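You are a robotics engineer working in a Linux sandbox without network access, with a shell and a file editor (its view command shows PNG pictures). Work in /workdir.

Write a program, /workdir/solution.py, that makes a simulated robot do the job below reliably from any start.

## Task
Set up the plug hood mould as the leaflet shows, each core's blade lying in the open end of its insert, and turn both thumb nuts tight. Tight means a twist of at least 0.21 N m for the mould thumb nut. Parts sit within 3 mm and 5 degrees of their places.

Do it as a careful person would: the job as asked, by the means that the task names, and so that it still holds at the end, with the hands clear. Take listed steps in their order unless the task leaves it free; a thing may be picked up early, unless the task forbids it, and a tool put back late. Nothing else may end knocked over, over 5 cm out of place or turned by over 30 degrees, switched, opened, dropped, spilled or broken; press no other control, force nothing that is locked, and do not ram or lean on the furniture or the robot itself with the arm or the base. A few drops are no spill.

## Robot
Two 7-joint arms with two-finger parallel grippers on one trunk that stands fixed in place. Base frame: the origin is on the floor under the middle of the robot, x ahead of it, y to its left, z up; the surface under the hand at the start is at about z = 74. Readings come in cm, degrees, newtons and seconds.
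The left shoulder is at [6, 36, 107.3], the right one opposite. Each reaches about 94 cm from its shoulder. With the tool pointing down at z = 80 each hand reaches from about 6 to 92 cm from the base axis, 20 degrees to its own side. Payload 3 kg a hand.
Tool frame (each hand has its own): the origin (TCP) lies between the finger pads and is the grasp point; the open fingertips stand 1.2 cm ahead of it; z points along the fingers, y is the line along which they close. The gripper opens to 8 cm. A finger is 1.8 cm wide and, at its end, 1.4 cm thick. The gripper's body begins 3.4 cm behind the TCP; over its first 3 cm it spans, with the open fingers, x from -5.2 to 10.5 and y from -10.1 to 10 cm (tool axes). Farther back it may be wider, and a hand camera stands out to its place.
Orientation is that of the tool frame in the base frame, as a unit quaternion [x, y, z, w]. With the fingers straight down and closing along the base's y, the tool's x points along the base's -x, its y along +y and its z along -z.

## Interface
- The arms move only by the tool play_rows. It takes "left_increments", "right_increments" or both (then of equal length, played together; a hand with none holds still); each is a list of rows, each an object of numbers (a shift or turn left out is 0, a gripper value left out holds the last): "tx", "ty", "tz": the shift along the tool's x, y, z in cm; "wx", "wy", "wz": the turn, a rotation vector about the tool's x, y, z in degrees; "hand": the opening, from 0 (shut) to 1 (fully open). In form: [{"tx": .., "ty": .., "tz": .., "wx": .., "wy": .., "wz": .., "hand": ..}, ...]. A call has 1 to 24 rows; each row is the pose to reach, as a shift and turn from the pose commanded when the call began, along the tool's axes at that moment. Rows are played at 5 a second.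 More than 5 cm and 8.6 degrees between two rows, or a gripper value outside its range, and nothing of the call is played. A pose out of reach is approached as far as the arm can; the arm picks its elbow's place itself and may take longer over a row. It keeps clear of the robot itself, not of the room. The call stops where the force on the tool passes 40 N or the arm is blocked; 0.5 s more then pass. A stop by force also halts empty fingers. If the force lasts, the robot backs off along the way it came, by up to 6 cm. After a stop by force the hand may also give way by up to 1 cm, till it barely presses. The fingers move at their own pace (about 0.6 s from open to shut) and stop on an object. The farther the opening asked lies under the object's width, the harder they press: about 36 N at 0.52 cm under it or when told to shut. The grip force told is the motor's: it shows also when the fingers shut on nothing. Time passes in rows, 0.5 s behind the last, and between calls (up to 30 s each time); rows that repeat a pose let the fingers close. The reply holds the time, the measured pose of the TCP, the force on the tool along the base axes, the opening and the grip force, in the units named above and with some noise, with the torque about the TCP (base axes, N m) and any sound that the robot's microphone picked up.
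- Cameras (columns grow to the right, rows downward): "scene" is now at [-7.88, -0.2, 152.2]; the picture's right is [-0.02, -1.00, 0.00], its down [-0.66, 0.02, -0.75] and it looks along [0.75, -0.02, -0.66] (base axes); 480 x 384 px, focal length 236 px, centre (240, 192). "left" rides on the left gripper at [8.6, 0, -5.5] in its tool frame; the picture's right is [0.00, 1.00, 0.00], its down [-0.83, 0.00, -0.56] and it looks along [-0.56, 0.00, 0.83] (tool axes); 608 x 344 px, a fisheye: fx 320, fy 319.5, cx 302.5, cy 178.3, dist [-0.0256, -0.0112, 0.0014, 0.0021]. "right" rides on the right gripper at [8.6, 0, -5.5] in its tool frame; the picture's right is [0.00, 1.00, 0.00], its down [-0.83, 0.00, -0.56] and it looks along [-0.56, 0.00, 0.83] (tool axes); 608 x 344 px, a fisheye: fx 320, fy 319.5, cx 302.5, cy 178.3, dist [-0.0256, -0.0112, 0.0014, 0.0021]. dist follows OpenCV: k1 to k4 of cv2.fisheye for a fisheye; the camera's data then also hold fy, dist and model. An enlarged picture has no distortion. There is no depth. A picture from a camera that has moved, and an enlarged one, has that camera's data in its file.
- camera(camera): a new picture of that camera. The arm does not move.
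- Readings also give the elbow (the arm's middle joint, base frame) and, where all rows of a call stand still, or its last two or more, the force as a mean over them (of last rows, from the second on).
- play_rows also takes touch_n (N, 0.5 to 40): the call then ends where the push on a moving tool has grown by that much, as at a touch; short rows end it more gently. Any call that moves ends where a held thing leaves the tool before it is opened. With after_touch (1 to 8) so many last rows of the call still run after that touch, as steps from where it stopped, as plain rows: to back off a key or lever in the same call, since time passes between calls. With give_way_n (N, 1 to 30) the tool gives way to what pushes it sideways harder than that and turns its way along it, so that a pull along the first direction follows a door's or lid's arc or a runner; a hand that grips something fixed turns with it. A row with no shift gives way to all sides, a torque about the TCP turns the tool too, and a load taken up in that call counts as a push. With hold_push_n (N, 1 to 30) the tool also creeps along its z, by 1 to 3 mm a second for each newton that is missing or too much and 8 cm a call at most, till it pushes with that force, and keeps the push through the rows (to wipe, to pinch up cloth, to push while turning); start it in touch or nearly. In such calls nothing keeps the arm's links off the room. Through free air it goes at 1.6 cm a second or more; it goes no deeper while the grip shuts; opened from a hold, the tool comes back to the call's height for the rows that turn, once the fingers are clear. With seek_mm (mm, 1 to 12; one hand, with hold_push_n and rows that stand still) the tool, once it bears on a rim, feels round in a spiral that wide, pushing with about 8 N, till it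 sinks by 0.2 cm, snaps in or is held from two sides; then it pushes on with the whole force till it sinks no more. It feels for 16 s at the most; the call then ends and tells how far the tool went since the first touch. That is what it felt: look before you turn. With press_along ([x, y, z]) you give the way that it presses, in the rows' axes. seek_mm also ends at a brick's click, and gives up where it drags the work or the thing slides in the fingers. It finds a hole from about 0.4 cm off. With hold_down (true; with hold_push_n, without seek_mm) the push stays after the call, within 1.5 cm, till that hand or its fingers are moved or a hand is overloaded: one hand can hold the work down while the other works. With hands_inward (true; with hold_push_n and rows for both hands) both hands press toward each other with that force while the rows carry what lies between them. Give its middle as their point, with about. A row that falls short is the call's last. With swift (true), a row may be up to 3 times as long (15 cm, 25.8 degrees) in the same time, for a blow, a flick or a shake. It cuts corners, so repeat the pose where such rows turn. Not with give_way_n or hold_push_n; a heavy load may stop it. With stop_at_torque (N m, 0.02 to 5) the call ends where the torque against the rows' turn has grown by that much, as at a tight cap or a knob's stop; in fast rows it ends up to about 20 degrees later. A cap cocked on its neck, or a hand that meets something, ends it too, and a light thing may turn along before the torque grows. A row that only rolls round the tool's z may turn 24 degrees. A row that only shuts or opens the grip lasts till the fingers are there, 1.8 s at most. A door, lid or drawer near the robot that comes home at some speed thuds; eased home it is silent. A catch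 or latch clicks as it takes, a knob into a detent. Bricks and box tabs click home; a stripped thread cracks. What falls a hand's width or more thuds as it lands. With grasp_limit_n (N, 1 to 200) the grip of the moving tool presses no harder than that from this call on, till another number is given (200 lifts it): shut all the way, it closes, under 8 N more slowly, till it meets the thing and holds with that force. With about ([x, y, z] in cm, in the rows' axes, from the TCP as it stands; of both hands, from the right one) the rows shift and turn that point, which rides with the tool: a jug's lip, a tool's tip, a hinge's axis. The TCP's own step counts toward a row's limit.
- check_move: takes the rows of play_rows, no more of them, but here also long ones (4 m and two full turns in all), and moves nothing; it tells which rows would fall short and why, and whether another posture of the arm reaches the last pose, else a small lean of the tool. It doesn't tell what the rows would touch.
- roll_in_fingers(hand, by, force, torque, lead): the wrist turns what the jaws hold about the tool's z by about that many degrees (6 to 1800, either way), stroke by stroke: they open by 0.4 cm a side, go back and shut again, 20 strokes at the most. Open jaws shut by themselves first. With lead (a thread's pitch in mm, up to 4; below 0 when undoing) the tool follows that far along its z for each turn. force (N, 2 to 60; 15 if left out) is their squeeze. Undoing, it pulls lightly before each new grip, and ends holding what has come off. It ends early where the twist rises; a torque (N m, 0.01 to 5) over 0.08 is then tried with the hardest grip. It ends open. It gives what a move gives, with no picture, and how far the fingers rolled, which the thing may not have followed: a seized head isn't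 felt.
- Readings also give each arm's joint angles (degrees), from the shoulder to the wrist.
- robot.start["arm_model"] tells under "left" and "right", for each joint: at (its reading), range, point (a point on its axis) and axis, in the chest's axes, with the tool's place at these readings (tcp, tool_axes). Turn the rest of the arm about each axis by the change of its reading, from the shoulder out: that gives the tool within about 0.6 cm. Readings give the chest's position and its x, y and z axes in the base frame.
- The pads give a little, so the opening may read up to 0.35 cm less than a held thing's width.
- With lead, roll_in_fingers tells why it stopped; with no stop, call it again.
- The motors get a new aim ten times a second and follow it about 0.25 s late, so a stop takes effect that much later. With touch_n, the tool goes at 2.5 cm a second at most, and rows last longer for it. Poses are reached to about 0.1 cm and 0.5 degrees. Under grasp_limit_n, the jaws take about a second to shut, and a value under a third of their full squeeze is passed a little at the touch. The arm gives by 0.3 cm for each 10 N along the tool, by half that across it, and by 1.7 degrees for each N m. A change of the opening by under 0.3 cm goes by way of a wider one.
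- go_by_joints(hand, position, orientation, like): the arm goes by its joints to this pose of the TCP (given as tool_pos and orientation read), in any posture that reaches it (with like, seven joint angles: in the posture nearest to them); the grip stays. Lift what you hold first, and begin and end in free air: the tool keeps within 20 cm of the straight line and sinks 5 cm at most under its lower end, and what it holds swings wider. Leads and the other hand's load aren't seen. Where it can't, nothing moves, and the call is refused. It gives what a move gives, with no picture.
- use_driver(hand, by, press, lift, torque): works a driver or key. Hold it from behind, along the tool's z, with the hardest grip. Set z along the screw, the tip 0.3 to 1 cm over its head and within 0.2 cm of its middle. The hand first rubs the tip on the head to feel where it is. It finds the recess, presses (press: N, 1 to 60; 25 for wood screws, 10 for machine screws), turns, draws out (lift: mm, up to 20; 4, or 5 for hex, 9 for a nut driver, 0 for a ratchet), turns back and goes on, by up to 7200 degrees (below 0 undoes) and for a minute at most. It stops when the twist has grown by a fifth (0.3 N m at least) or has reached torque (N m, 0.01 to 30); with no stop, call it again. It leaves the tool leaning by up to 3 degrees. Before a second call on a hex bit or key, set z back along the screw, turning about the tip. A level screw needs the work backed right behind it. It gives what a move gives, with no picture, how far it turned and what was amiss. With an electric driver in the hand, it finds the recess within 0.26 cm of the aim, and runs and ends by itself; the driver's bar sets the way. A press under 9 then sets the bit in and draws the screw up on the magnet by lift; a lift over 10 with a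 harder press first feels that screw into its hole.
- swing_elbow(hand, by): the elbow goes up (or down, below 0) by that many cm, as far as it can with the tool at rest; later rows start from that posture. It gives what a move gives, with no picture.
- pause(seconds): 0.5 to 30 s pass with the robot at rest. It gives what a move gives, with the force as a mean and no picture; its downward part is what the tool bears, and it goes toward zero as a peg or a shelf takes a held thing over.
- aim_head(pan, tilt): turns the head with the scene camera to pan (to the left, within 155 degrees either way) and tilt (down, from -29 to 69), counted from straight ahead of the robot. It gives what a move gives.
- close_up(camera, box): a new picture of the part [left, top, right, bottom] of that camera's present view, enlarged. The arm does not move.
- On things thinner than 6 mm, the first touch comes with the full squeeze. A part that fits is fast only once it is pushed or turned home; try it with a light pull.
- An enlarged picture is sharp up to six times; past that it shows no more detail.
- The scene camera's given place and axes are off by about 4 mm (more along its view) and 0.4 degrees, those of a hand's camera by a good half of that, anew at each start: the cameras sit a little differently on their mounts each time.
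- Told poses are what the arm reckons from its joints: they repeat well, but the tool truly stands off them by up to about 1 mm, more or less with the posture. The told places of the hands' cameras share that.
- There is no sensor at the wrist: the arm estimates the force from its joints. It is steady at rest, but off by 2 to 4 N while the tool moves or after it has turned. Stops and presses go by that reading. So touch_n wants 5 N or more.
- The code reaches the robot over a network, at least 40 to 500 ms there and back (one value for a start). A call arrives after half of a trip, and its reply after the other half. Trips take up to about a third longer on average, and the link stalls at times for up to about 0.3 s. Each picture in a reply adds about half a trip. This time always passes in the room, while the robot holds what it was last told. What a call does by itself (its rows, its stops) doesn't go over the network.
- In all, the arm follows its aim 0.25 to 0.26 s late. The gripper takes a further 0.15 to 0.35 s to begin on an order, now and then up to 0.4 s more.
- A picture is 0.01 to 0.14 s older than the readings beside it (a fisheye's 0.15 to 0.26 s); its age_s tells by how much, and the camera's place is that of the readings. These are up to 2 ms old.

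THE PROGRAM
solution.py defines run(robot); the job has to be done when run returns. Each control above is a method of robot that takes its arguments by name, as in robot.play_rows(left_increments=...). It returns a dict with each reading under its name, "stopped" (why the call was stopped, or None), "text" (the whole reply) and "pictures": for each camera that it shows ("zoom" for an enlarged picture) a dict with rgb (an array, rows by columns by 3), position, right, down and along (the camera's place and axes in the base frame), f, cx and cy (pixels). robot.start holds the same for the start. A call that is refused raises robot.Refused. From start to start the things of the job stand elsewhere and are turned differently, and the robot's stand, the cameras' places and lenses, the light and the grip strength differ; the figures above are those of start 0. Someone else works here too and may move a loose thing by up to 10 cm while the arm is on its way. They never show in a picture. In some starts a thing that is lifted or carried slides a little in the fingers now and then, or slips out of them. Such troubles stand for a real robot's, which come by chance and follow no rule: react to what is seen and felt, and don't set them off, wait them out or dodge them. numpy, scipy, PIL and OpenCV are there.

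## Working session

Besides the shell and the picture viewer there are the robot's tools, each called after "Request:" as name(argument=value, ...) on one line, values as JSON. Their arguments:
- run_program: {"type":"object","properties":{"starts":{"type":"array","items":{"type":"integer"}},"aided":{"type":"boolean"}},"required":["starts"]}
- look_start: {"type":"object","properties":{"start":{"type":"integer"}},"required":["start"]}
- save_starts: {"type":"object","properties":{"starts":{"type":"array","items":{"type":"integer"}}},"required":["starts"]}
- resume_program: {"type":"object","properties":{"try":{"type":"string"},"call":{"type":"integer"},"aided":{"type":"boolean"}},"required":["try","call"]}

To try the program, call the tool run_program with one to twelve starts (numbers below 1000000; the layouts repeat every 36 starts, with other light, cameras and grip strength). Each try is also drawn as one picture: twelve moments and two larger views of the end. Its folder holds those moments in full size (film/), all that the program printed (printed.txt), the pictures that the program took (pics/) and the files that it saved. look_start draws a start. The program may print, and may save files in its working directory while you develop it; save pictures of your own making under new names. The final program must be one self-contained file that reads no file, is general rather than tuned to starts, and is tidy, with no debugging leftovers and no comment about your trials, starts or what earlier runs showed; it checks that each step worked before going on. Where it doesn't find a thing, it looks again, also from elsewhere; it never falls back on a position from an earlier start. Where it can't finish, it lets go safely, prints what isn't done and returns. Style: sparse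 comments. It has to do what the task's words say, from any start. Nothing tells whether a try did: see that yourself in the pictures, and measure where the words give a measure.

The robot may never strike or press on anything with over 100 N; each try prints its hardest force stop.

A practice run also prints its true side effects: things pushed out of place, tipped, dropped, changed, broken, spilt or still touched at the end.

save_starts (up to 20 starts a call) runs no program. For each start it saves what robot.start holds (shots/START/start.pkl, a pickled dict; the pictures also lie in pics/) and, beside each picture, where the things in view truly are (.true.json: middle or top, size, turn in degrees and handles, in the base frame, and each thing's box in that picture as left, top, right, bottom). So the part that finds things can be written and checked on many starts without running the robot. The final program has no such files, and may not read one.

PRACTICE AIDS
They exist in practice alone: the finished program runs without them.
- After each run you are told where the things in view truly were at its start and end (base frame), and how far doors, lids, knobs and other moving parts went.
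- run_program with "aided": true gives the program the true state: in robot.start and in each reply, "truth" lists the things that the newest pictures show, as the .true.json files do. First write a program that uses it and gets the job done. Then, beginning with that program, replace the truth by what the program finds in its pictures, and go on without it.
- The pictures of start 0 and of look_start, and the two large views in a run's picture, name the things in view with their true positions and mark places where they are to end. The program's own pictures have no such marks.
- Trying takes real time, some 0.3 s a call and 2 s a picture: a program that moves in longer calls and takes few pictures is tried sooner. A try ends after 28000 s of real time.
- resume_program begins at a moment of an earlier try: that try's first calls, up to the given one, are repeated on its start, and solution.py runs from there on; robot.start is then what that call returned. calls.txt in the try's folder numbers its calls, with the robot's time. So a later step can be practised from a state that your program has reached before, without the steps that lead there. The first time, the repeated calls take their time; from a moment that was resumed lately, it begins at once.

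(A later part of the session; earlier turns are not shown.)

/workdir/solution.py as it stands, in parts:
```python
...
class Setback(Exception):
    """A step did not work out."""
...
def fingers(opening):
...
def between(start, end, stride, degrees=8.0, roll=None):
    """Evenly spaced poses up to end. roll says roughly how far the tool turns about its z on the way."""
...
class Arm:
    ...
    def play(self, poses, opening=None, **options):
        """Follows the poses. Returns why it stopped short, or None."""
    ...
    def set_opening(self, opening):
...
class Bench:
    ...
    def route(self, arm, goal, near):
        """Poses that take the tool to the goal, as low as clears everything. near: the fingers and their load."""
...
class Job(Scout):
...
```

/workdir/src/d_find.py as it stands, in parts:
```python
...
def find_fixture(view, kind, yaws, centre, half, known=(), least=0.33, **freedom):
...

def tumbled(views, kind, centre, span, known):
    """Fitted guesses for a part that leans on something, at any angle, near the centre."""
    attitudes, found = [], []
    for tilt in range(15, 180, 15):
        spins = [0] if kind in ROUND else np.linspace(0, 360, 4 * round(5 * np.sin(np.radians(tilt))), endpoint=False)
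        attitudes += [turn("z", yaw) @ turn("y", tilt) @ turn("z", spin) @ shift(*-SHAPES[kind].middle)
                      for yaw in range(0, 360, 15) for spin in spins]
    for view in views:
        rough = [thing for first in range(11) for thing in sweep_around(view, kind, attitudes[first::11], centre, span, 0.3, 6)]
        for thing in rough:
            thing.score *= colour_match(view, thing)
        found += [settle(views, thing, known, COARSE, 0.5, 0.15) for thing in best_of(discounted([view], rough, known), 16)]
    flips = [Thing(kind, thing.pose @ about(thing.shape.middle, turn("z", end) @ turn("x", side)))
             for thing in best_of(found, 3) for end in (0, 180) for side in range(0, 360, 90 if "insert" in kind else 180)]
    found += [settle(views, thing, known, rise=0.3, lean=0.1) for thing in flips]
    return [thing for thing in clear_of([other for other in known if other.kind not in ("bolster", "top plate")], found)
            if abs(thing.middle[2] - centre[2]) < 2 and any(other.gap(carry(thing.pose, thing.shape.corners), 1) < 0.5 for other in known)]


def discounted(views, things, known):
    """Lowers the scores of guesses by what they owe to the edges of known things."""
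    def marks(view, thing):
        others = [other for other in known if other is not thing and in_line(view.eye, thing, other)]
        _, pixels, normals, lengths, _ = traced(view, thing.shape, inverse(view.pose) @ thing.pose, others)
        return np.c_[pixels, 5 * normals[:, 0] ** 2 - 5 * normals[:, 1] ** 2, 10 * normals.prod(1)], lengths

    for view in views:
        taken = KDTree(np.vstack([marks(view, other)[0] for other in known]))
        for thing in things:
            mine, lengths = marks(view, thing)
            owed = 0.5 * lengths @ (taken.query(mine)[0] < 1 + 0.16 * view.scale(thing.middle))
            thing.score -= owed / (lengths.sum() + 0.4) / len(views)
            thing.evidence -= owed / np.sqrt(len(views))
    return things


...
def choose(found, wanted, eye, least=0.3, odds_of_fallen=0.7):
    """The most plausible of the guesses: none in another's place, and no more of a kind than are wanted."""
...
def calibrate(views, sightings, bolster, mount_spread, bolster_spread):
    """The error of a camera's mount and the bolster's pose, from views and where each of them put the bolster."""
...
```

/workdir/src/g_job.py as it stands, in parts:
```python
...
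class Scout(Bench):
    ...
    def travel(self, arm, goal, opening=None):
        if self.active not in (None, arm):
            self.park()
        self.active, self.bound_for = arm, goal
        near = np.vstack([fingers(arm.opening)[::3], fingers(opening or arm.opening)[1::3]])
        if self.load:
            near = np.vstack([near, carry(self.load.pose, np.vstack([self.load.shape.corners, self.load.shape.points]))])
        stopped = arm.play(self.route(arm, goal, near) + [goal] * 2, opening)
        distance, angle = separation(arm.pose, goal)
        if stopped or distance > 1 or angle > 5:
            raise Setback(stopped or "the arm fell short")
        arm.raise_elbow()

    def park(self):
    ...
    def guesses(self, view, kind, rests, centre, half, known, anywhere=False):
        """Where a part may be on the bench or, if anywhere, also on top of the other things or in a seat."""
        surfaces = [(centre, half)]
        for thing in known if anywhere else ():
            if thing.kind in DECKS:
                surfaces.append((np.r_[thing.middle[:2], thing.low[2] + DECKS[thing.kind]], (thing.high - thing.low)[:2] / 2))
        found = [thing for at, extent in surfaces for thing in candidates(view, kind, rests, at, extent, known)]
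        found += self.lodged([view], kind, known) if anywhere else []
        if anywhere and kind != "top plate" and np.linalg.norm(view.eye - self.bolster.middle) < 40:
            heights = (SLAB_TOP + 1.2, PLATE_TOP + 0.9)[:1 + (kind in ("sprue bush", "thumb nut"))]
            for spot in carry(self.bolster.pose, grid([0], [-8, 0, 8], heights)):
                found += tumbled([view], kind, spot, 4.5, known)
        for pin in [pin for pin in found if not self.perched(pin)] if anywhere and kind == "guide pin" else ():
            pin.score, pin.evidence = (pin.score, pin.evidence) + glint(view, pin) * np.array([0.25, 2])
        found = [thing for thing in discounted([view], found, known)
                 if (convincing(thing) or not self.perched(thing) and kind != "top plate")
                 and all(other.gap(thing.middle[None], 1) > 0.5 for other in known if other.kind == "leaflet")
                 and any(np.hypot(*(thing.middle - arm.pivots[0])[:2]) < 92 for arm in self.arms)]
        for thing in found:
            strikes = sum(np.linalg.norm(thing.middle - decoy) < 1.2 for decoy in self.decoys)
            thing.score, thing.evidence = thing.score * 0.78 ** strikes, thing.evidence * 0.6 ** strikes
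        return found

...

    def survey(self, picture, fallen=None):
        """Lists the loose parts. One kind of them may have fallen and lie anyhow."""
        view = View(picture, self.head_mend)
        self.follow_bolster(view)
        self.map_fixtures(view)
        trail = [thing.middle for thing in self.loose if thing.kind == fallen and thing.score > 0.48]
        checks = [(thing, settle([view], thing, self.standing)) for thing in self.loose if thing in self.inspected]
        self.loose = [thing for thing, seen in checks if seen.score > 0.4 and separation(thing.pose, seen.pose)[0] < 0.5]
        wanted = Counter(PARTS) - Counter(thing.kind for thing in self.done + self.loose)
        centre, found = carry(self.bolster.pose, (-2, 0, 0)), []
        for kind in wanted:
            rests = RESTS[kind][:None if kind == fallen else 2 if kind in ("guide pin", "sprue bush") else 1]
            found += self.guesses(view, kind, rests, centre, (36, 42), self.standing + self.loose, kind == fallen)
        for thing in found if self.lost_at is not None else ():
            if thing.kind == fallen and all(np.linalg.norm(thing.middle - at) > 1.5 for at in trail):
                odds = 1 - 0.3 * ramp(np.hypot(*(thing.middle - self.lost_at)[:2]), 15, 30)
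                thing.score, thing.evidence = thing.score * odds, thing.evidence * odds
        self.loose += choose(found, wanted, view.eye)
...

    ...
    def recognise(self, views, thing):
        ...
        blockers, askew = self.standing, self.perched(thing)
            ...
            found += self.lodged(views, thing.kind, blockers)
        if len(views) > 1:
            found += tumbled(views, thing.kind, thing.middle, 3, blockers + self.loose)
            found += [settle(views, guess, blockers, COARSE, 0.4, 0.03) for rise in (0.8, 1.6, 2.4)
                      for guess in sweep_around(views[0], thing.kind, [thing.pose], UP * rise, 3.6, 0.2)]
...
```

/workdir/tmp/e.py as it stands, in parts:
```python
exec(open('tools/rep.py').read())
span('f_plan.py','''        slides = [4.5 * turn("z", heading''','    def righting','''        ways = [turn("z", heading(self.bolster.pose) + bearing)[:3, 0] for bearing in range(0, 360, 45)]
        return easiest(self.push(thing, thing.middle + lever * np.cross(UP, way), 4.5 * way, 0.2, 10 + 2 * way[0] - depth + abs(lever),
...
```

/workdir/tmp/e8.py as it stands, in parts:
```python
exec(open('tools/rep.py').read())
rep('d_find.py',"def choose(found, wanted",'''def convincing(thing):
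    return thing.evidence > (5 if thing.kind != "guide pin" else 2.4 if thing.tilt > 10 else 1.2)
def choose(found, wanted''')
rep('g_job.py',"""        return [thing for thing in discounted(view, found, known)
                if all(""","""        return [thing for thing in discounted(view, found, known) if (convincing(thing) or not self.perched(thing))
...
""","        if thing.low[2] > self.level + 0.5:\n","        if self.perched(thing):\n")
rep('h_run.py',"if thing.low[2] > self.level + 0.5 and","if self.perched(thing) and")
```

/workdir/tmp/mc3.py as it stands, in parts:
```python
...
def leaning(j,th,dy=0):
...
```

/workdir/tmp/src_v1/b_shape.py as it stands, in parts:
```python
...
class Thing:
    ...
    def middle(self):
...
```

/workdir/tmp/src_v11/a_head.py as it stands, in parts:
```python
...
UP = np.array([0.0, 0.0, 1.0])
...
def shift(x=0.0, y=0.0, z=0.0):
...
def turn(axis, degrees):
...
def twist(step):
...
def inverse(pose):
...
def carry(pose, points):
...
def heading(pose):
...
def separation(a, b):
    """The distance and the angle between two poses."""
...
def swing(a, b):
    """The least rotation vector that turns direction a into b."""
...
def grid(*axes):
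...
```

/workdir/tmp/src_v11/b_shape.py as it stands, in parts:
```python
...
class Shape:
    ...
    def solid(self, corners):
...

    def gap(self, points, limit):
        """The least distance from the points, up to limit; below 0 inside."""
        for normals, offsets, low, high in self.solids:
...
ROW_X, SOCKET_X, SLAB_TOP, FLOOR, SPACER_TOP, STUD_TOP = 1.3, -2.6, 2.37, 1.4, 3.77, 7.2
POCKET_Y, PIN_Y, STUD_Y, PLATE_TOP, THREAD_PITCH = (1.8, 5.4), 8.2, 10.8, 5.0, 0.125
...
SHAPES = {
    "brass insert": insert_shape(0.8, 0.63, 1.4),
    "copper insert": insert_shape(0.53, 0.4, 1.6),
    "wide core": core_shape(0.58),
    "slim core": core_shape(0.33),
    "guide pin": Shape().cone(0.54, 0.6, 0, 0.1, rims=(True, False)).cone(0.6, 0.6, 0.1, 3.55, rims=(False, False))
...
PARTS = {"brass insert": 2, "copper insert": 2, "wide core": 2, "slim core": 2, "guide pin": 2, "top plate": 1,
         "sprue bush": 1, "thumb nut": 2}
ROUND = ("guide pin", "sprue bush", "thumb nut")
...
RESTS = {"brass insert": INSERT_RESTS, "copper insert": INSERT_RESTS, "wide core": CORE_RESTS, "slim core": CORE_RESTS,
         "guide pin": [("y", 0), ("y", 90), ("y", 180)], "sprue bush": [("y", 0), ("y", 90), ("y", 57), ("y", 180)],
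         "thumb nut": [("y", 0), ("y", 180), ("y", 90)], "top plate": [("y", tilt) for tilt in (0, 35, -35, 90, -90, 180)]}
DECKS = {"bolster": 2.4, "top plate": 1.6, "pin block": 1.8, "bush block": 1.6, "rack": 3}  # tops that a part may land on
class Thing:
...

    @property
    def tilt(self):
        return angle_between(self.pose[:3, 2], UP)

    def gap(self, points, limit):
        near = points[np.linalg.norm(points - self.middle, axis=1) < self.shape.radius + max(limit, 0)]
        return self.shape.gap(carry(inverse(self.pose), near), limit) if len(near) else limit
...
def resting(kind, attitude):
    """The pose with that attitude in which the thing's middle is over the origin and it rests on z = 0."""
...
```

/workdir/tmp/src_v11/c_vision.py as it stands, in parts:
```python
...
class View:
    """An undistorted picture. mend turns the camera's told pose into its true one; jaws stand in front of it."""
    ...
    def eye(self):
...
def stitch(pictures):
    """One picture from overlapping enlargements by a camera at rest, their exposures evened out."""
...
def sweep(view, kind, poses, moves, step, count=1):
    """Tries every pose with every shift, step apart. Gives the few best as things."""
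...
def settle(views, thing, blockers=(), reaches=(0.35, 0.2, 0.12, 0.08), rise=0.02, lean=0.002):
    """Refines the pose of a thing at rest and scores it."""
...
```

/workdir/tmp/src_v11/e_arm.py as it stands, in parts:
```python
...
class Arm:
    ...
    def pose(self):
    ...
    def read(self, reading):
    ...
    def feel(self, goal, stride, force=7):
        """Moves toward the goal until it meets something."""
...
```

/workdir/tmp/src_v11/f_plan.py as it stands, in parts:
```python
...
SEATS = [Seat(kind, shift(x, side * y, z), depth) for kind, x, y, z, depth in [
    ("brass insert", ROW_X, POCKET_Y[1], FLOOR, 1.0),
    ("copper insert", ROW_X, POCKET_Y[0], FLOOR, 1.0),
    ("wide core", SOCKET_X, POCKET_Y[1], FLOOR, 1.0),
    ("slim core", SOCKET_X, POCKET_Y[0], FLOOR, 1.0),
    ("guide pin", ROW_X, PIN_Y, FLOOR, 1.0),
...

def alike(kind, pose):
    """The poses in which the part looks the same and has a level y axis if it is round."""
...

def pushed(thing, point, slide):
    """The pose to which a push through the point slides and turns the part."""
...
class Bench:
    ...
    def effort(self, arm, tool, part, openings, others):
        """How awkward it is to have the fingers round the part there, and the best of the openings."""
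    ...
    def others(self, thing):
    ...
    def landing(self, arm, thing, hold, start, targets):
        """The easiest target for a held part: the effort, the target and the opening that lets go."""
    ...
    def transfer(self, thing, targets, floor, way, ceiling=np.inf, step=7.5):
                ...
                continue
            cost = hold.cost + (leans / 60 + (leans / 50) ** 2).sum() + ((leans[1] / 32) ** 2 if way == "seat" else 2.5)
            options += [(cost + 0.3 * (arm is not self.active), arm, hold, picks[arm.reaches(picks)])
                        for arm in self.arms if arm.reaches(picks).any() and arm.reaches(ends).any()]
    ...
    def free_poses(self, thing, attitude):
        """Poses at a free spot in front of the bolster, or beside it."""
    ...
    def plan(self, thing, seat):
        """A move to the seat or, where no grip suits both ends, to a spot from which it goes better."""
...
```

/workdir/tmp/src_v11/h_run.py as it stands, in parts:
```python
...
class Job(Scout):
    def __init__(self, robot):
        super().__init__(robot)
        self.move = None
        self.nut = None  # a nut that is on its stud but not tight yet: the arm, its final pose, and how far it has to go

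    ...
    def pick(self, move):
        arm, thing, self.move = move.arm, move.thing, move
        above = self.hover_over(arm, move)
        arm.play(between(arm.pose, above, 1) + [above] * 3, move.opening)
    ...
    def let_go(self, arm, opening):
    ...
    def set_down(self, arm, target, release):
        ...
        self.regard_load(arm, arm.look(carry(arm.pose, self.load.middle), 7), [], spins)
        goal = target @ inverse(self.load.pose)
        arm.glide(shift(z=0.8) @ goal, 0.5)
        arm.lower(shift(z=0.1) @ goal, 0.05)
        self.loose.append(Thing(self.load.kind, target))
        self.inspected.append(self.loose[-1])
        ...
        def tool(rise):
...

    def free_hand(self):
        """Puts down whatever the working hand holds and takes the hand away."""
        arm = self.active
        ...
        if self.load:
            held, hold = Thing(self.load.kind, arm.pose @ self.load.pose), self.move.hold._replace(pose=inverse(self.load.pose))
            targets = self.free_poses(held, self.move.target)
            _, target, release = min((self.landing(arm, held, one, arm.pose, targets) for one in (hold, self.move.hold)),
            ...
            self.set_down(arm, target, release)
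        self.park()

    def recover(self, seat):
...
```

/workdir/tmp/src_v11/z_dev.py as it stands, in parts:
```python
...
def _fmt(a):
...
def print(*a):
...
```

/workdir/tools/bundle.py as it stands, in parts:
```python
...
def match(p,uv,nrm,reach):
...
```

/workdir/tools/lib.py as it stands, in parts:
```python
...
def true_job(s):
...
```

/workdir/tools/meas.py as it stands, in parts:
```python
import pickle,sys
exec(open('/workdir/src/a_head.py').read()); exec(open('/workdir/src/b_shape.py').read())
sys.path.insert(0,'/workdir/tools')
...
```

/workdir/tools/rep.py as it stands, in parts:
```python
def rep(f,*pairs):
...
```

View /workdir/tmp/p.png

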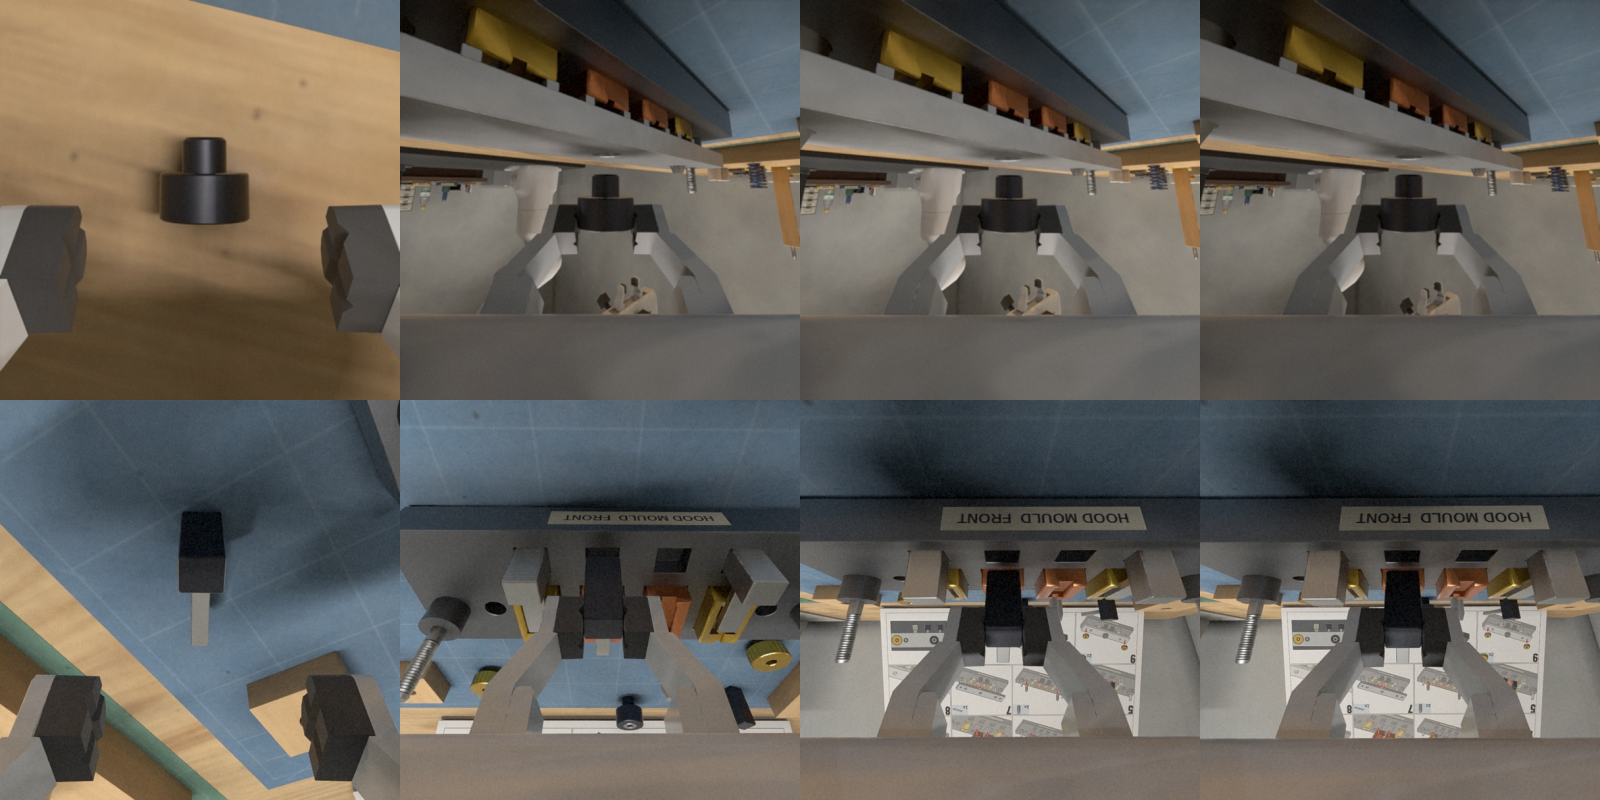

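```bash
cd /workdir && cat > tmp/gz.py <<'E'
import glob,re,pickle,numpy as np
from scipy.spatial.transform import Rotation
R=[]
for r in sorted(glob.glob('runs/02*')+glob.glob('runs/03[0-2]*')+glob.glob('runs/019*')):
    try: L=open(r+'/trace.txt').read().split('\n'); log=pickle.load(open(r+'/log.pkl','rb'))[1]
    except: continue
    cur=None
    for l in L:
        if '=====' in l:
            if cur and cur[2]: R.append(cur)
            cur=[r[5:],l,[],None]
        m=re.match(r'#(\d+) short',l)
        if m and int(m[1])<=len(log):
            e=log[int(m[1])-1]; s='left' if 'left_increments' in e[1] else 'right'
            if s+'_orientation' not in e[2]: continue
            cur[2].append(np.degrees(np.arcsin(-Rotation.from_quat(e[2][s+'_orientation']).as_matrix()[2,0])))
for a,b in((-90,-30),(-30,-18),(-18,-10),(-10,-3),(-3,3),(3,10),(10,18),(18,30),(30,90)):
    n=[len(c[2]) for c in R if a<=c[2][0]<b]; print(a,b,len(n),'multi',sorted(x for x in n if x>1))
for c in R:
    if len(c[2])>2 or c[2][0]>18: print(c[0],c[1],len(c[2]),round(c[2][0]))
E
python3 tmp/gz.py
```

```text
-90 -30 5 multi []
-30 -18 11 multi [2, 2]
-18 -10 8 multi [2, 2]
-10 -3 79 multi [2, 8]
-3 3 1425 multi [2, 2, 2, 2, 2, 2, 2, 2, 2, 2, 2, 2, 2, 2, 2, 2, 2, 2, 2, 2, 2, 2, 2, 2, 2, 2, 2, 2, 2, 2, 2, 2, 2, 2, 2, 2, 2, 2, 2, 2, 2, 2, 2, 3, 3, 3, 3, 3, 3, 4, 4, 4, 5, 6, 7, 7, 8, 8, 8, 8, 8, 8, 8, 8, 8, 8, 8, 9, 15, 17, 28, 28, 28, 28, 28, 28, 28]
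3 10 77 multi [2, 2, 19]
10 18 19 multi [6, 27]
18 30 22 multi [2, 5]
30 90 10 multi [15, 25, 25, 27]
019_start36 #116 ===== wide core@5.4  1 22
019_start36 #165 ===== guide pin@-8.2  1 22
019_start59 #87 ===== copper insert@1.8  8 0
019_start63 #233 ===== top plate@0.0  8 0
019_start71 #135 ===== wide core@5.4  1 23
020_start120 #213 ===== guide pin@8.2  6 15
020_start123 #106 ===== wide core@-5.4  4 0
020_start126 #29 ===== brass insert@-5.4  8 -2
021_start124 #238 ===== sprue bush@0.0  1 23
021_start132 #201 ===== guide pin@8.2  5 23
021_start134 #187 ===== guide pin@-8.2  1 23
021_start136 #303 ===== sprue bush@0.0  1 30
021_start137 #255 ===== sprue bush@0.0  1 30
022_start114 #122 ===== copper insert@1.8  3 -3
022_start114 #345 ===== sprue bush@0.0  1 45
022_start136 #192 ===== guide pin@-8.2  19 8
022_start136 #297 ===== guide pin@8.2  3 -1
022_start136 #343 ===== sprue bush@0.0  1 30
022_start144 #115 ===== wide core@5.4  1 23
022_start144 #163 ===== guide pin@-8.2  1 23
022_start147 #108 ===== wide core@5.4  4 0
022_start179 #147 ===== wide core@5.4  1 19
023_start179 #169 ===== wide core@5.4  1 22
023_start180 #113 ===== wide core@5.4  1 23
023_start180 #162 ===== guide pin@-8.2  1 23
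023_start185 #93 ===== copper insert@1.8  3 0
023_start186 #162 ===== slim core@-1.8  17 -1
023_start186 #340 ===== sprue bush@0.0  1 46
023_start188 #111 ===== copper insert@-1.8  28 0
024_start188 #86 ===== copper insert@-1.8  8 0
024_start196 #238 ===== sprue bush@0.0  1 23
024_start199 #63 ===== copper insert@-1.8  5 0
025_start203 #75 ===== copper insert@1.8  7 -3
025_start204 #183 ===== guide pin@8.2  1 23
025_start205 #48 ===== brass insert@5.4  15 -3
025_start206 #140 ===== slim core@-1.8  4 0
025_start208 #189 ===== top plate@0.0  3 0
025_start208 #221 ===== sprue bush@0.0  27 34
025_start209 #263 ===== sprue bush@0.0  1 30
026_start215 #127 ===== wide core@5.4  1 23
026_start216 #270 ===== guide pin@-8.2  2 22
026_start218 #66 ===== copper insert@-1.8  3 -1
026_start222 #90 ===== copper insert@-1.8  7 -2
026_start222 #308 ===== sprue bush@0.0  25 45
027_start216 #114 ===== wide core@5.4  1 23
027_start216 #162 ===== guide pin@-8.2  1 23
027_start224 #86 ===== copper insert@1.8  8 0
027_start226 #199 ===== slim core@1.8  27 11
027_start227 #138 ===== copper insert@-1.8  8 -3
027_start228 #84 ===== copper insert@-1.8  8 0
027_start232 #287 ===== sprue bush@0.0  1 23
031_start240 #663 ===== sprue bush@0.0  1 44
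031_start241 #285 ===== guide pin@-8.2  8 0
031_start241 #434 ===== guide pin@-8.2  8 0
031_start241 #541 ===== guide pin@-8.2  8 0
031_start241 #671 ===== guide pin@-8.2  8 0
031_start244 #194 ===== copper insert@1.8  6 -2
031_start244 #578 ===== sprue bush@0.0  15 44
031_start245 #388 ===== sprue bush@0.0  1 30
032_start247 #426 ===== top plate@0.0  9 0
032_start249 #513 ===== sprue bush@0.0  28 0
032_start249 #658 ===== sprue bush@0.0  28 0
032_start249 #804 ===== sprue bush@0.0  28 0
032_start249 #950 ===== sprue bush@0.0  28 0
032_start249 #1096 ===== sprue bush@0.0  28 0
032_start249 #1242 ===== sprue bush@0.0  28 0
032_start252 #338 ===== guide pin@-8.2  1 23
032_start256 #396 ===== top plate@0.0  8 0
032_start256 #489 ===== sprue bush@0.0  25 44
032_start257 #218 ===== copper insert@1.8  3 0
```

```bash
cd /workdir && ls runs/033_start265/pics | sed 's/_.*//' | sort -n | uniq | tail -120 | tr '\n' ' '; ls runs/033_start265/film; python3 - <<'E'
import cv2,numpy as np,glob,json
F=sorted(glob.glob('runs/033_start265/pics/*_zoom.png'),key=lambda f:int(f.split('/')[-1].split('_')[0]))
F=[f for f in F if json.load(open(f[:-3]+'json'))['position'][2]<140]
F=F[-48::4]
I=[cv2.putText(cv2.resize((255*(cv2.imread(f)/255.)**.75).astype(np.uint8),(380,340),interpolation=cv2.INTER_AREA),f.split('/')[-1][:3],(3,14),0,.5,(0,255,255),1) for f in F]
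while len(I)%4: I.append(I[0]*0)
cv2.imwrite('tmp/p.png',np.vstack([np.hstack(I[i:i+4]) for i in range(0,len(I),4)]))
E
```

```text
508 509 510 511 512 516 517 522 525 527 533 534 535 536 537 538 542 550 559 560 561 562 563 564 568 569 573 574 575 576 577 578 579 580 581 582 583 584 588 590 591 595 596 597 598 599 600 601 602 603 604 605 606 610 612 613 617 618 619 620 621 622 625 636 641 642 643 644 645 646 649 650 654 655 656 657 658 659 663 673 678 679 680 681 682 683 686 688 689 694 695 696 697 698 699 702 707 708 709 710 711 712 715 717 718 723 724 725 726 727 728 729 730 731 732 733 734 737 739 740 00_0s.png
01_47s.png
02_119s.png
03_172s.png
04_272s.png
05_452s.png
06_719s.png
07_990s.png
08_1271s.png
09_1521s.png
10_1902s.png
11_2377s.png
```

View /workdir/tmp/p.png

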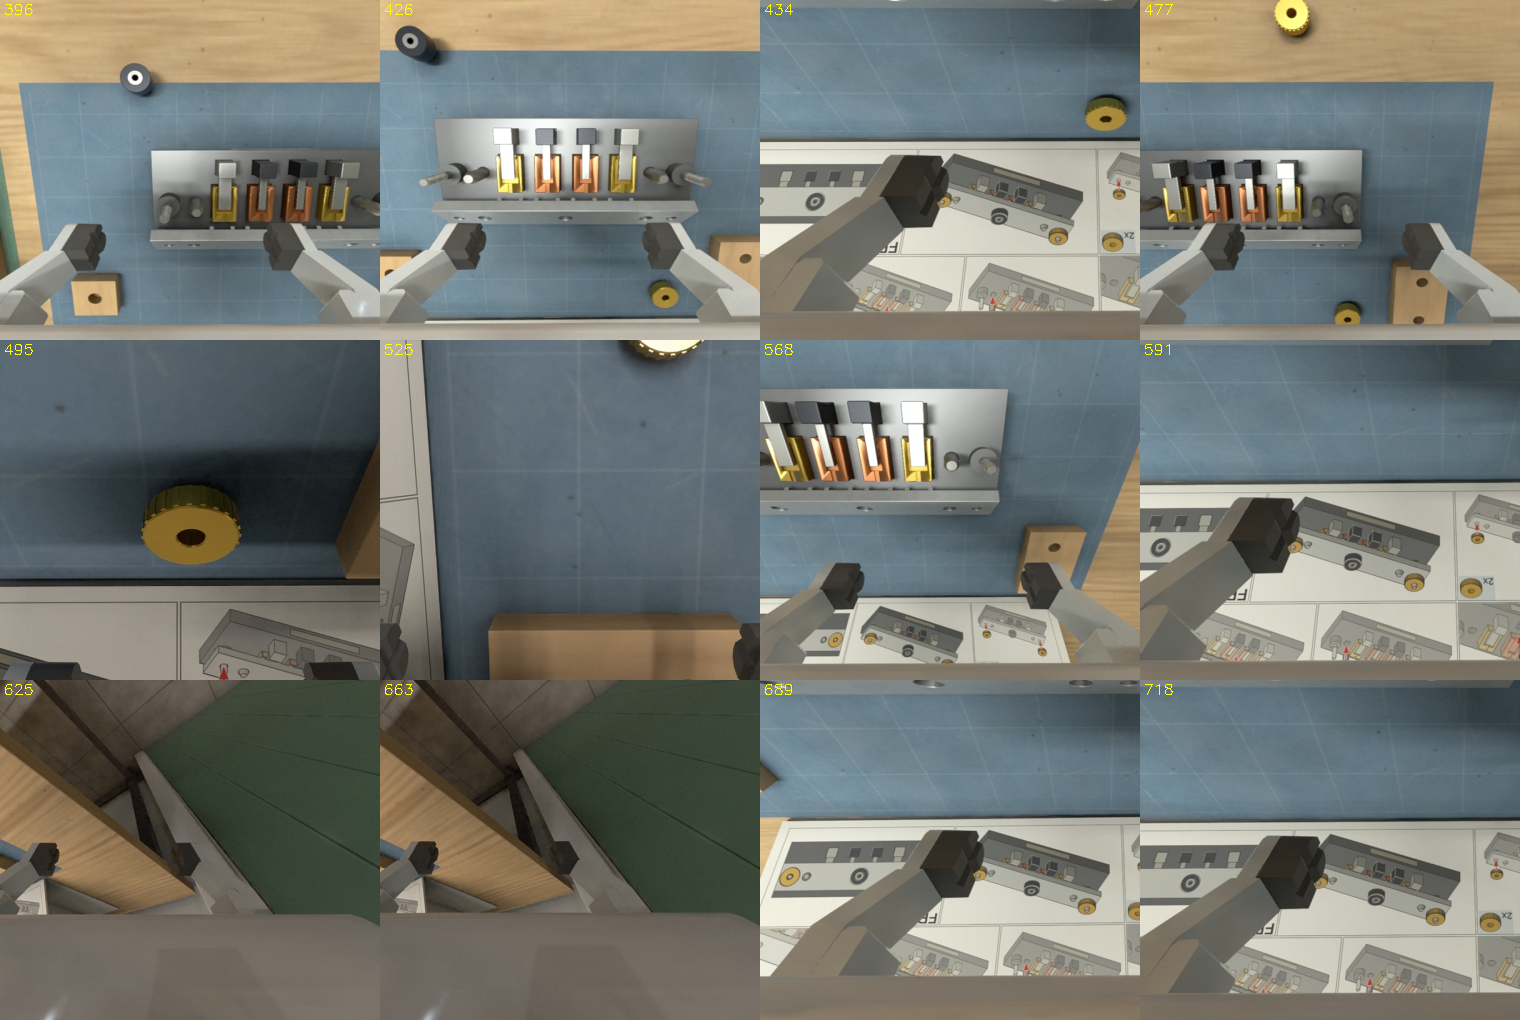

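```bash
cd /workdir && cat > tmp/e1.py <<'E'
exec(open('tools/rep.py').read())
rep('f_plan.py','''            cost = hold.cost + (leans / 60 + (leans / 50) ** 2).sum() + ((leans[1] / 32) ** 2 if way == "seat" else 2.5)
''','''            grazing = 15 * max(camera_dip(ends[0]) - 0.4, 0)
            cost = hold.cost + (leans / 60 + (leans / 50) ** 2).sum() + ((leans[1] / 32) ** 2 + grazing if way == "seat" else 2.5)
''','''def alike(kind, pose):''','''def camera_dip(tool):
    """The sine of the tool's lean toward its camera, which cannot tell depth when it looks along a surface."""
    return -tool[2, 0]


def alike(kind, pose):''')
rep('h_run.py','''            goal = target @ inverse(self.load.pose)
            distance, angle = separation(goal, move.target @ move.hold.pose)
            if (distance > 0.4 or angle > 3) and not self.effort(arm, goal, Thing(seat.kind, target), [move.release], self.others(None))[1]:
''','''            goal, planned = target @ inverse(self.load.pose), move.target @ move.hold.pose
            if (camera_dip(goal) > max(camera_dip(planned), 0) + 0.3 or np.greater(separation(goal, planned), (0.4, 3)).any()
                    and not self.effort(arm, goal, Thing(seat.kind, target), [move.release], self.others(None))[1]):
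''','''    def free_hand(self):
''','''    def unload(self, arm):
        """Puts the held part on the bench: as it was meant to stand, else as it lay before, else as it hangs."""
        held, hold = Thing(self.load.kind, arm.pose @ self.load.pose), self.move.hold._replace(pose=inverse(self.load.pose))
        plumb = twist(np.r_[0, 0, 0, swing(arm.pose[:3, 2], -UP)]) @ held.pose
        for attitude in (self.move.target, self.move.thing.pose, plumb)[self.fumbles:]:
            targets = self.free_poses(held, attitude)
            for rise, wider in ((0, 0), (0.7, 0), (0.7, 1.5)):
                _, target, release = self.landing(arm, held, hold._replace(width=hold.width + wider), arm.pose, shift(z=rise) @ targets)
                if release:
                    self.fumbles += 1
                    return self.set_down(arm, shift(z=-rise) @ target, release)
        arm.feel(shift(z=self.level - held.low[2]) @ arm.pose, 0.3)
        return self.let_go(arm, arm.opening + 1.2)

    def free_hand(self):
''','''        self.move = None
''','''        self.move, self.fumbles = None, 0  # the move in hand, and the attempts at putting its part down again
''','''        arm, thing, self.move = move.arm, move.thing, move
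''','''        arm, thing, self.move, self.fumbles = move.arm, move.thing, move, 0
''')
s=open('src/h_run.py').read()
a=s.index("            held, hold = Thing(self.load.kind, arm.pose @ self.load.pose), self.move.hold._replace(pose=inverse(self.load.pose))\n            targets"); b=s.index("        self.park()\n",a)
open('src/h_run.py','w').write(s[:a]+"            self.unload(arm)\n"+s[b:])
E
python3 tmp/e1.py; cat tmp/mc3.py; python3 - <<'E'
import glob,json
F=sorted(glob.glob('/workdir/runs/033_start265/pics/*_zoom.png'),key=lambda f:int(f.split('/')[-1].split('_')[0]))
print(' '.join(f.split('/')[-1][:3]+('S' if json.load(open(f[:-3]+'json'))['position'][2]>140 else '') for f in F if 360<int(f.split('/')[-1][:3])<480))
E
```

```text
# the plate leaning on the bolster's far edge
exec(open('tools/lib.py').read())
def leaning(j,th,dy=0):
    t=Thing('top plate',j.bolster.pose@shift(12,dy,0)@resting('top plate',turn('y',th)))
    pts=lambda t: carry(t.pose,np.vstack([t.shape.corners,t.shape.points,t.shape.skin]))
    while j.gap(pts(t),j.standing,3)>0.02: t=Thing(t.kind,shift(-0.03)@t.pose)
    return t
if __name__=='__main__':
  for run in ['027_start%d'%s for s in (231,224)][int(sys.argv[1])::2]:
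    j=restore(run,30); K=list(PARTS); j.active=None
    j.loose=[t for t in j.loose if K.index(t.kind)>5]; j.done=SEATS[:10]; seat=SEATS[10]
    for th in (8,15,22,30,35,40,50,60,90):
        t=leaning(j,th); j.loose.append(t); t1=time.time(); m=j.plan(t,seat); j.loose.pop()
        print(run,th,t.middle-j.bolster.pose[:3,3],_fmt(m),'%.0fs'%(time.time()-t1),flush=True)
370S 371S 372S 373S 374S 375S 376S 378S 379S 380S 381S 382S 383S 384S 385S 386S 387S 388S 392 394 396 398 399 404S 405S 406S 407S 408S 409S 412 418S 419S 420S 421S 422S 423S 426 428 431 433 434 438S 439S 440S 441S 442S 443S 447 456 466S 467S 468S 469S 470S 471S 475 477 479
```

```bash
cd /workdir && cat > tmp/e1.py <<'E'
exec(open('tools/rep.py').read())
rep('h_run.py','''        arm.feel(shift(z=self.level - held.low[2]) @ arm.pose, 0.3)
''','''        self.lost_at = held.middle
        arm.feel(shift(z=self.level - held.low[2]) @ arm.pose, 0.3)
''')
rep('b_shape.py','(0, 35, -35, 90, -90, 180)','(0, 90, -90, 180)')
rep('d_find.py','''def tumbled(views, kind, centre, span, known):
    """Fitted guesses for a part that leans on something, at any angle, near the centre."""
    attitudes, found = [], []
    for tilt in range(15, 180, 15):
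        spins = [0] if kind in ROUND else np.linspace(0, 360, 4 * round(5 * np.sin(np.radians(tilt))), endpoint=False)
        attitudes += [turn("z", yaw) @ turn("y", tilt) @ turn("z", spin) @ shift(*-SHAPES[kind].middle)
                      for yaw in range(0, 360, 15) for spin in spins]
''','''def tumbles(kind, bolster):
    """The attitudes in which a fallen part may be left leaning. The plate, which is carried square to the bolster, stays so."""
    if kind == "top plate":
        return [turn("z", heading(bolster.pose) + yaw) @ turn("y", tilt) for yaw in range(-15, 16, 3) for tilt in range(0, 360, 10)]
    return [turn("z", yaw) @ turn("y", tilt) @ turn("z", spin) for tilt in range(15, 180, 15) for yaw in range(0, 360, 15)
            for spin in np.linspace(0, 360, 1 if kind in ROUND else 4 * round(5 * np.sin(np.radians(tilt))), endpoint=False)]


def tumbled(views, kind, centre, span, known):
    """Fitted guesses for a part that leans on something near the centre. The first known thing is the bolster."""
    attitudes, found = [attitude @ shift(*-SHAPES[kind].middle) for attitude in tumbles(kind, known[0])], []
''','''            if abs(thing.middle[2] - centre[2]) < 2 and any(other.gap(carry(thing.pose, thing.shape.corners), 1) < 0.5 for other in known)]''',
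'''            if abs(thing.middle[2] - centre[2]) < 2 and any(other.gap(thing.outline, 1) < 0.5 for other in known)]''')
rep('b_shape.py','''    def gap(self, points, limit):
        near = points[np.linalg''','''    @property
    def outline(self):
        return carry(self.pose, np.vstack([self.shape.corners, self.shape.points]))

    def gap(self, points, limit):
        near = points[np.linalg''')
rep('g_job.py','''carry(self.load.pose, np.vstack([self.load.shape.corners, self.load.shape.points]))])''','''self.load.outline])''',
'''        if anywhere and kind != "top plate" and np.linalg.norm(view.eye - self.bolster.middle) < 40:
            heights = (SLAB_TOP + 1.2, PLATE_TOP + 0.9)[:1 + (kind in ("sprue bush", "thumb nut"))]
            for spot in carry(self.bolster.pose, grid([0], [-8, 0, 8], heights)):
                found += tumbled([view], kind, spot, 4.5, known)
''','''        if anywhere and (kind == "top plate" or np.linalg.norm(view.eye - self.bolster.middle) < 40):
            heights = (SLAB_TOP + 1.2, PLATE_TOP + 0.9)[:1 + (kind in ("sprue bush", "thumb nut"))]
            spots = [(-6.5, 0, 2), (6.5, 0, 2), (3, 0, 4), (-1, 0, 5.8)] if kind == "top plate" else grid([0], [-8, 0, 8], heights)
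            found += [thing for spot in carry(self.bolster.pose, spots) for thing in tumbled([view], kind, spot, 4.5, known)]
''','''        if len(views) > 1:
            found += tumbled(views, thing.kind, thing.middle, 3, blockers + self.loose)
''','''        if len(views) > 1 or thing.kind == "top plate" and (askew or 5 < thing.tilt < 175):
            found += tumbled(views, thing.kind, thing.middle, 3, blockers + self.loose)
''')
E
python3 tmp/e1.py; cat > tmp/p265.py <<'E'
exec(open('tools/lib.py').read())
def pic(n):
    f='runs/033_start265/pics/%03d_zoom.'%n; return dict({k:np.array(v) if isinstance(v,list) else v for k,v in json.load(open(f+'json')).items()},rgb=cv2.imread(f+'png')[:,:,::-1])
j=true_job(13); K=list(PARTS); j.loose=[t for t in j.loose if K.index(t.kind)>5]; j.done=SEATS[:10]
P=stitch([pic(n) for n in range(404,410)]); v=View(P)
s=find_fixture(v,'bolster',range(-30,31,2),np.array([66,0,74.]),(24,36),rise=.5,least=.2); print(_fmt(s))
j.head_mend,_=calibrate([v],[s],j.bolster,[0.4,0.4,0.6]+[0.007]*3,[0.03]*3+[1e-3]*3); v=View(P,j.head_mend)
t0=time.time(); G=j.guesses(v,'top plate',RESTS['top plate'],carry(j.bolster.pose,(-2,0,0)),(36,42),j.others(None),True)
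print('head',time.time()-t0,*map(_fmt,sorted(G,key=lambda t:-t.evidence)[:5]),sep='\n  ')
for n in (392,394,396,398,426,428,431,433):
    v=View(pic(n)); a=v.pose[:3,2]; spot=v.eye+a*(74-v.eye[2])/a[2]; t0=time.time()
    G=j.guesses(v,'top plate',RESTS['top plate'],spot,(12,12),j.others(None),True)
    print(n,spot,'%.0fs'%(time.time()-t0),_fmt(choose(G,{'top plate':3},v.eye,.36)))
t=Thing('top plate',shift(69,-11.1,74)@resting('top plate',turn('y',47))); j.loose.append(t); print(_fmt(j.plan(t,SEATS[10])))
E
OMP_NUM_THREADS=1 python3 tmp/p265.py
```

```text
bolster[ 63.73 -11.21  77.5 ] h0 t0 s0.62 e77.2
head
  31.413640022277832
  top plate[65.3  -9.92 79.7 ] h-3 t44 s0.87 e59.4
  top plate[65.31 -9.92 79.69] h-5 t44 s0.87 e58.9
  top plate[65.31 -9.92 79.69] h175 t44 s0.87 e58.8
  top plate[ 65.37 -11.2   79.64] h-1 t44 s0.87 e55.3
  top plate[ 65.42 -11.21  79.59] h-2 t44 s0.88 e55.3
392 [ 64.31 -11.12  74.  ] 11s [top plate[ 68.23 -11.55  75.44] h-0 t69 s0.75 e49.9]
394 [61.02 -2.12 74.  ] 10s [top plate[ 68.53 -11.37  75.55] h12 t60 s0.57 e28.1]
396 [ 60.98 -20.07  74.  ] 11s [top plate[ 68.14 -12.69  76.18] h178 t60 s0.58 e31.6]
398 [77.03 -2.06 74.  ] 7s [top plate[68.61 -9.71 74.83] h-6 t66 s0.66 e27.1]
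426 [ 64.27 -11.07  74.  ] 11s [top plate[ 68.24 -11.45  75.43] h-2 t69 s0.77 e52.0]
428 [60.98 -2.1  74.  ] 11s [top plate[ 68.53 -11.34  75.55] h13 t60 s0.55 e26.6]
431 [ 60.98 -20.11  74.  ] 11s [top plate[ 68.04 -12.62  76.4 ] h-1 t60 s0.59 e32.4]
433 [77.12 -2.08 74.  ] 7s [top plate[ 68.78 -11.23  74.38] h13 t68 s0.78 e31.6]
Move(left c10.86 w0.2 hc0.0 open0.2/0.2 pick y-0 l0 end y-0 l0 PUSH sl0 at[ 0.61 15.62  0.23])
```

```bash
cd /workdir && cat > tmp/e1.py <<'E'
exec(open('tools/rep.py').read())
s=open('src/d_find.py').read(); o=open('tmp/src_v11/d_find.py').read()
open('src/d_find.py','w').write(s[:s.index('def tumbles(')]+o[o.index('def tumbled('):o.index('def discounted(')]+s[s.index('def discounted('):])
rep('g_job.py','''        if anywhere and (kind == "top plate" or np.linalg.norm(view.eye - self.bolster.middle) < 40):
            heights = (SLAB_TOP + 1.2, PLATE_TOP + 0.9)[:1 + (kind in ("sprue bush", "thumb nut"))]
            spots = [(-6.5, 0, 2), (6.5, 0, 2), (3, 0, 4), (-1, 0, 5.8)] if kind == "top plate" else grid([0], [-8, 0, 8], heights)
            found += [thing for spot in carry(self.bolster.pose, spots) for thing in tumbled([view], kind, spot, 4.5, known)]
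''','''        if anywhere and kind == "top plate":
            found += self.propped(view, known)
        elif anywhere and np.linalg.norm(view.eye - self.bolster.middle) < 40:
            heights = (SLAB_TOP + 1.2, PLATE_TOP + 0.9)[:1 + (kind in ("sprue bush", "thumb nut"))]
            for spot in carry(self.bolster.pose, grid([0], [-8, 0, 8], heights)):
                found += tumbled([view], kind, spot, 4.5, known)
''','''        if len(views) > 1 or thing.kind == "top plate" and (askew or 5 < thing.tilt < 175):
''','''        if thing.kind == "top plate" and self.bolster.gap(thing.middle[None], 3) < 3:
            found += self.propped(views[0], blockers)
        if len(views) > 1:
''','''    def survey(self, picture, fallen=None):
''','''    def propped(self, view, known):
        """Fitted guesses for a top plate that has fallen onto the mould and leans on it."""
        slides = np.outer(np.arange(-40, 41) * 0.25, self.bolster.pose[:3, 1])
        return [settle([view], guess, known, rise=0.03, lean=0.02) for poses in np.array_split(propped_poses(self.done), 24)
                for guess in sweep(view, "top plate", self.bolster.pose @ poses, slides, 0.2)]

    def survey(self, picture, fallen=None):
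''')
rep('f_plan.py','''def pushed(thing, point, slide):''','''def propped_poses(seats):
    """The poses on the bolster, the lowest first, in which the plate is borne on both sides of its middle."""
    blocks = [("bolster", np.eye(4))] + [(seat.kind, seat.pose) for seat in seats if seat.pose[1, 3] > 0]
    low, high = np.stack([carry(pose, solid[2:]) for kind, pose in blocks for solid in SHAPES[kind].solids], 1)[..., ::2]
    corners = [(2, 0, 0), (2.2, 0, 0.4), (2.2, 0, 1.6), (-2.2, 0, 1.6), (-2.2, 0, 0.4), (-2, 0, 0), (2, 0, 0)]
    section, poses = np.vstack([np.linspace(a, b, 30) for a, b in zip(corners, corners[1:])]), []
    for tilt, x in grid(range(0, 360, 5), np.arange(-7, 7, 0.12)):
        pose = shift(x) @ turn("y", tilt) @ shift(*-SHAPES["top plate"].middle)
        xs, _, zs = carry(pose, section).T
        aside = np.maximum(np.maximum(low[:, 0] - xs[:, None], xs[:, None] - high[:, 0]), 0)
        rise = (((aside == 0) * high[:, 1]).max(1) - zs).max()
        gaps = np.hypot(aside, np.maximum(zs[:, None] + rise - high[:, 1], 0)).min(1)
        bearing = xs[np.minimum(gaps, zs + rise) < 0.12]
        if gaps.min() < 0.12 and bearing.min() + 0.15 < x < bearing.max() - 0.15:
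            poses.append(shift(z=rise) @ pose)
    return np.array(sorted(poses, key=lambda pose: carry(pose, SHAPES["top plate"].middle)[2]))


def pushed(thing, point, slide):''')
E
python3 tmp/e1.py; echo 't0=time.time(); PP=propped_poses(j.done); print(len(PP),time.time()-t0)' >> tmp/p265.py; OMP_NUM_THREADS=1 python3 tmp/p265.py
```

```text
bolster[ 63.73 -11.21  77.5 ] h0 t0 s0.62 e77.2
head
  22.42754602432251
  top plate[ 69.22 -11.12  75.9 ] h-1 t44 s0.91 e54.3
  top plate[ 67.57 -10.63  77.5 ] h0 t44 s0.90 e54.2
  top plate[ 67.31 -10.62  77.7 ] h1 t45 s0.87 e46.7
  top plate[ 69.06 -11.1   75.98] h-0 t45 s0.87 e45.8
  top plate[ 66.81 -10.33  78.66] h-180 t133 s0.84 e34.9
392 [ 64.31 -11.12  74.  ] 6s [top plate[ 68.86 -11.55  76.  ] h0 t48 s0.58 e34.5]
394 [61.02 -2.12 74.  ] 6s [top plate[ 68.85 -11.49  76.05] h1 t47 s0.44 e17.2]
396 [ 60.98 -20.07  74.  ] 6s [top plate[ 68.52 -11.4   76.31] h179 t120 s0.55 e29.5]
398 [77.03 -2.06 74.  ] 4s []
426 [ 64.27 -11.07  74.  ] 6s [top plate[ 68.86 -11.53  76.  ] h0 t48 s0.57 e34.0]
428 [60.98 -2.1  74.  ] 6s [top plate[ 68.84 -11.49  76.05] h0 t47 s0.42 e16.1]
431 [ 60.98 -20.11  74.  ] 6s [top plate[ 68.54 -11.38  76.31] h180 t120 s0.55 e29.6]
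433 [77.12 -2.08 74.  ] 4s []
Move(left c10.86 w0.2 hc0.0 open0.2/0.2 pick y-0 l0 end y-0 l0 PUSH sl0 at[ 0.61 15.62  0.23])
803 0.8895573616027832
```

Request:
save_starts(starts=[265])

```text
shots/265: start.pkl, pics/000_scene.true.json, pics/000_right.true.json, pics/000_left.true.json
```

```bash
cd /workdir; awk '{ if ($4=="close_up") n++; else { if (n>=6) print $1-n, n; n=0 } }' runs/033_start265/calls.txt | head -8 | tr '\n' ';'; cat > tmp/hook_cold.py <<'E'
# usage: python3 tmp/hook_cold.py START NDONE >> solution.py
import sys,pickle,numpy as np
S=pickle.load(open('/workdir/shots/%s/start.pkl'%sys.argv[1],'rb')); S.pop('truth',None)
for q in S['pictures'].values(): q['rgb']=np.zeros(q['rgb'].shape[:2]+(0,),np.uint8)
print('''
_init = Job.__init__
def _cold(self, robot):
    now, robot.start = robot.start, pickle.loads(%r)
    _init(self, robot)
    self.done = SEATS[:%s]
    for arm in self.arms:
        arm.reading = now
Job.__init__ = _cold
MOST_SETBACKS = 8
'''%(pickle.dumps(S),sys.argv[2]))
E
cat > tmp/hook_plate.py <<'E'

MOST_SETBACKS = 9
_travel, _R = Job.travel, {"n": 0}
def _travel_drop(self, arm, goal, opening=None):
    rng = _R.setdefault("rng", np.random.default_rng(int(abs(self.robot.start["pictures"]["scene"]["position"][2]) * 1e4)))
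    if self.load and self.load.kind == "top plate" and self.move.way == "seat" and _R["n"] < DROPS and goal[2, 3] > 80:
        _R["n"] += 1
        self.active, self.bound_for = arm, goal
        path = self.route(arm, goal, np.vstack([fingers(arm.opening)[::3], self.load.outline]))
        path = [p for a, b in zip([arm.pose] + path, path) for p in between(a, b, 0.8)]
        d = rng.uniform(0.5, 7)
        k = next(i for i, p in enumerate(path) if np.hypot(*(p - goal)[:2, 3]) < d)
        if not arm.play(path[:k + 1]):
            arm.set_opening(arm.opening + 1.0)
        self.load, self.lost_at, self.setbacks, self.shifts = None, arm.pose[:3, 3], [], 0
        raise Setback("TEST %.1f" % (arm.pose - goal)[0, 3])
    return _travel(self, arm, goal, opening)
Job.travel = _travel_drop
E
```

```text
4 6;122 6;173 6;236 6;288 6;322 18;353 6;366 6;
```

```bash
cd /workdir && tools/build.sh dev && python3 tmp/hook_cold.py 265 10 >> solution.py && echo "DROPS = 4" >> solution.py && cat tmp/hook_plate.py >> solution.py && cat >> solution.py <<'E'
del SEATS[11:]
E
```

```text
2202 lines
```

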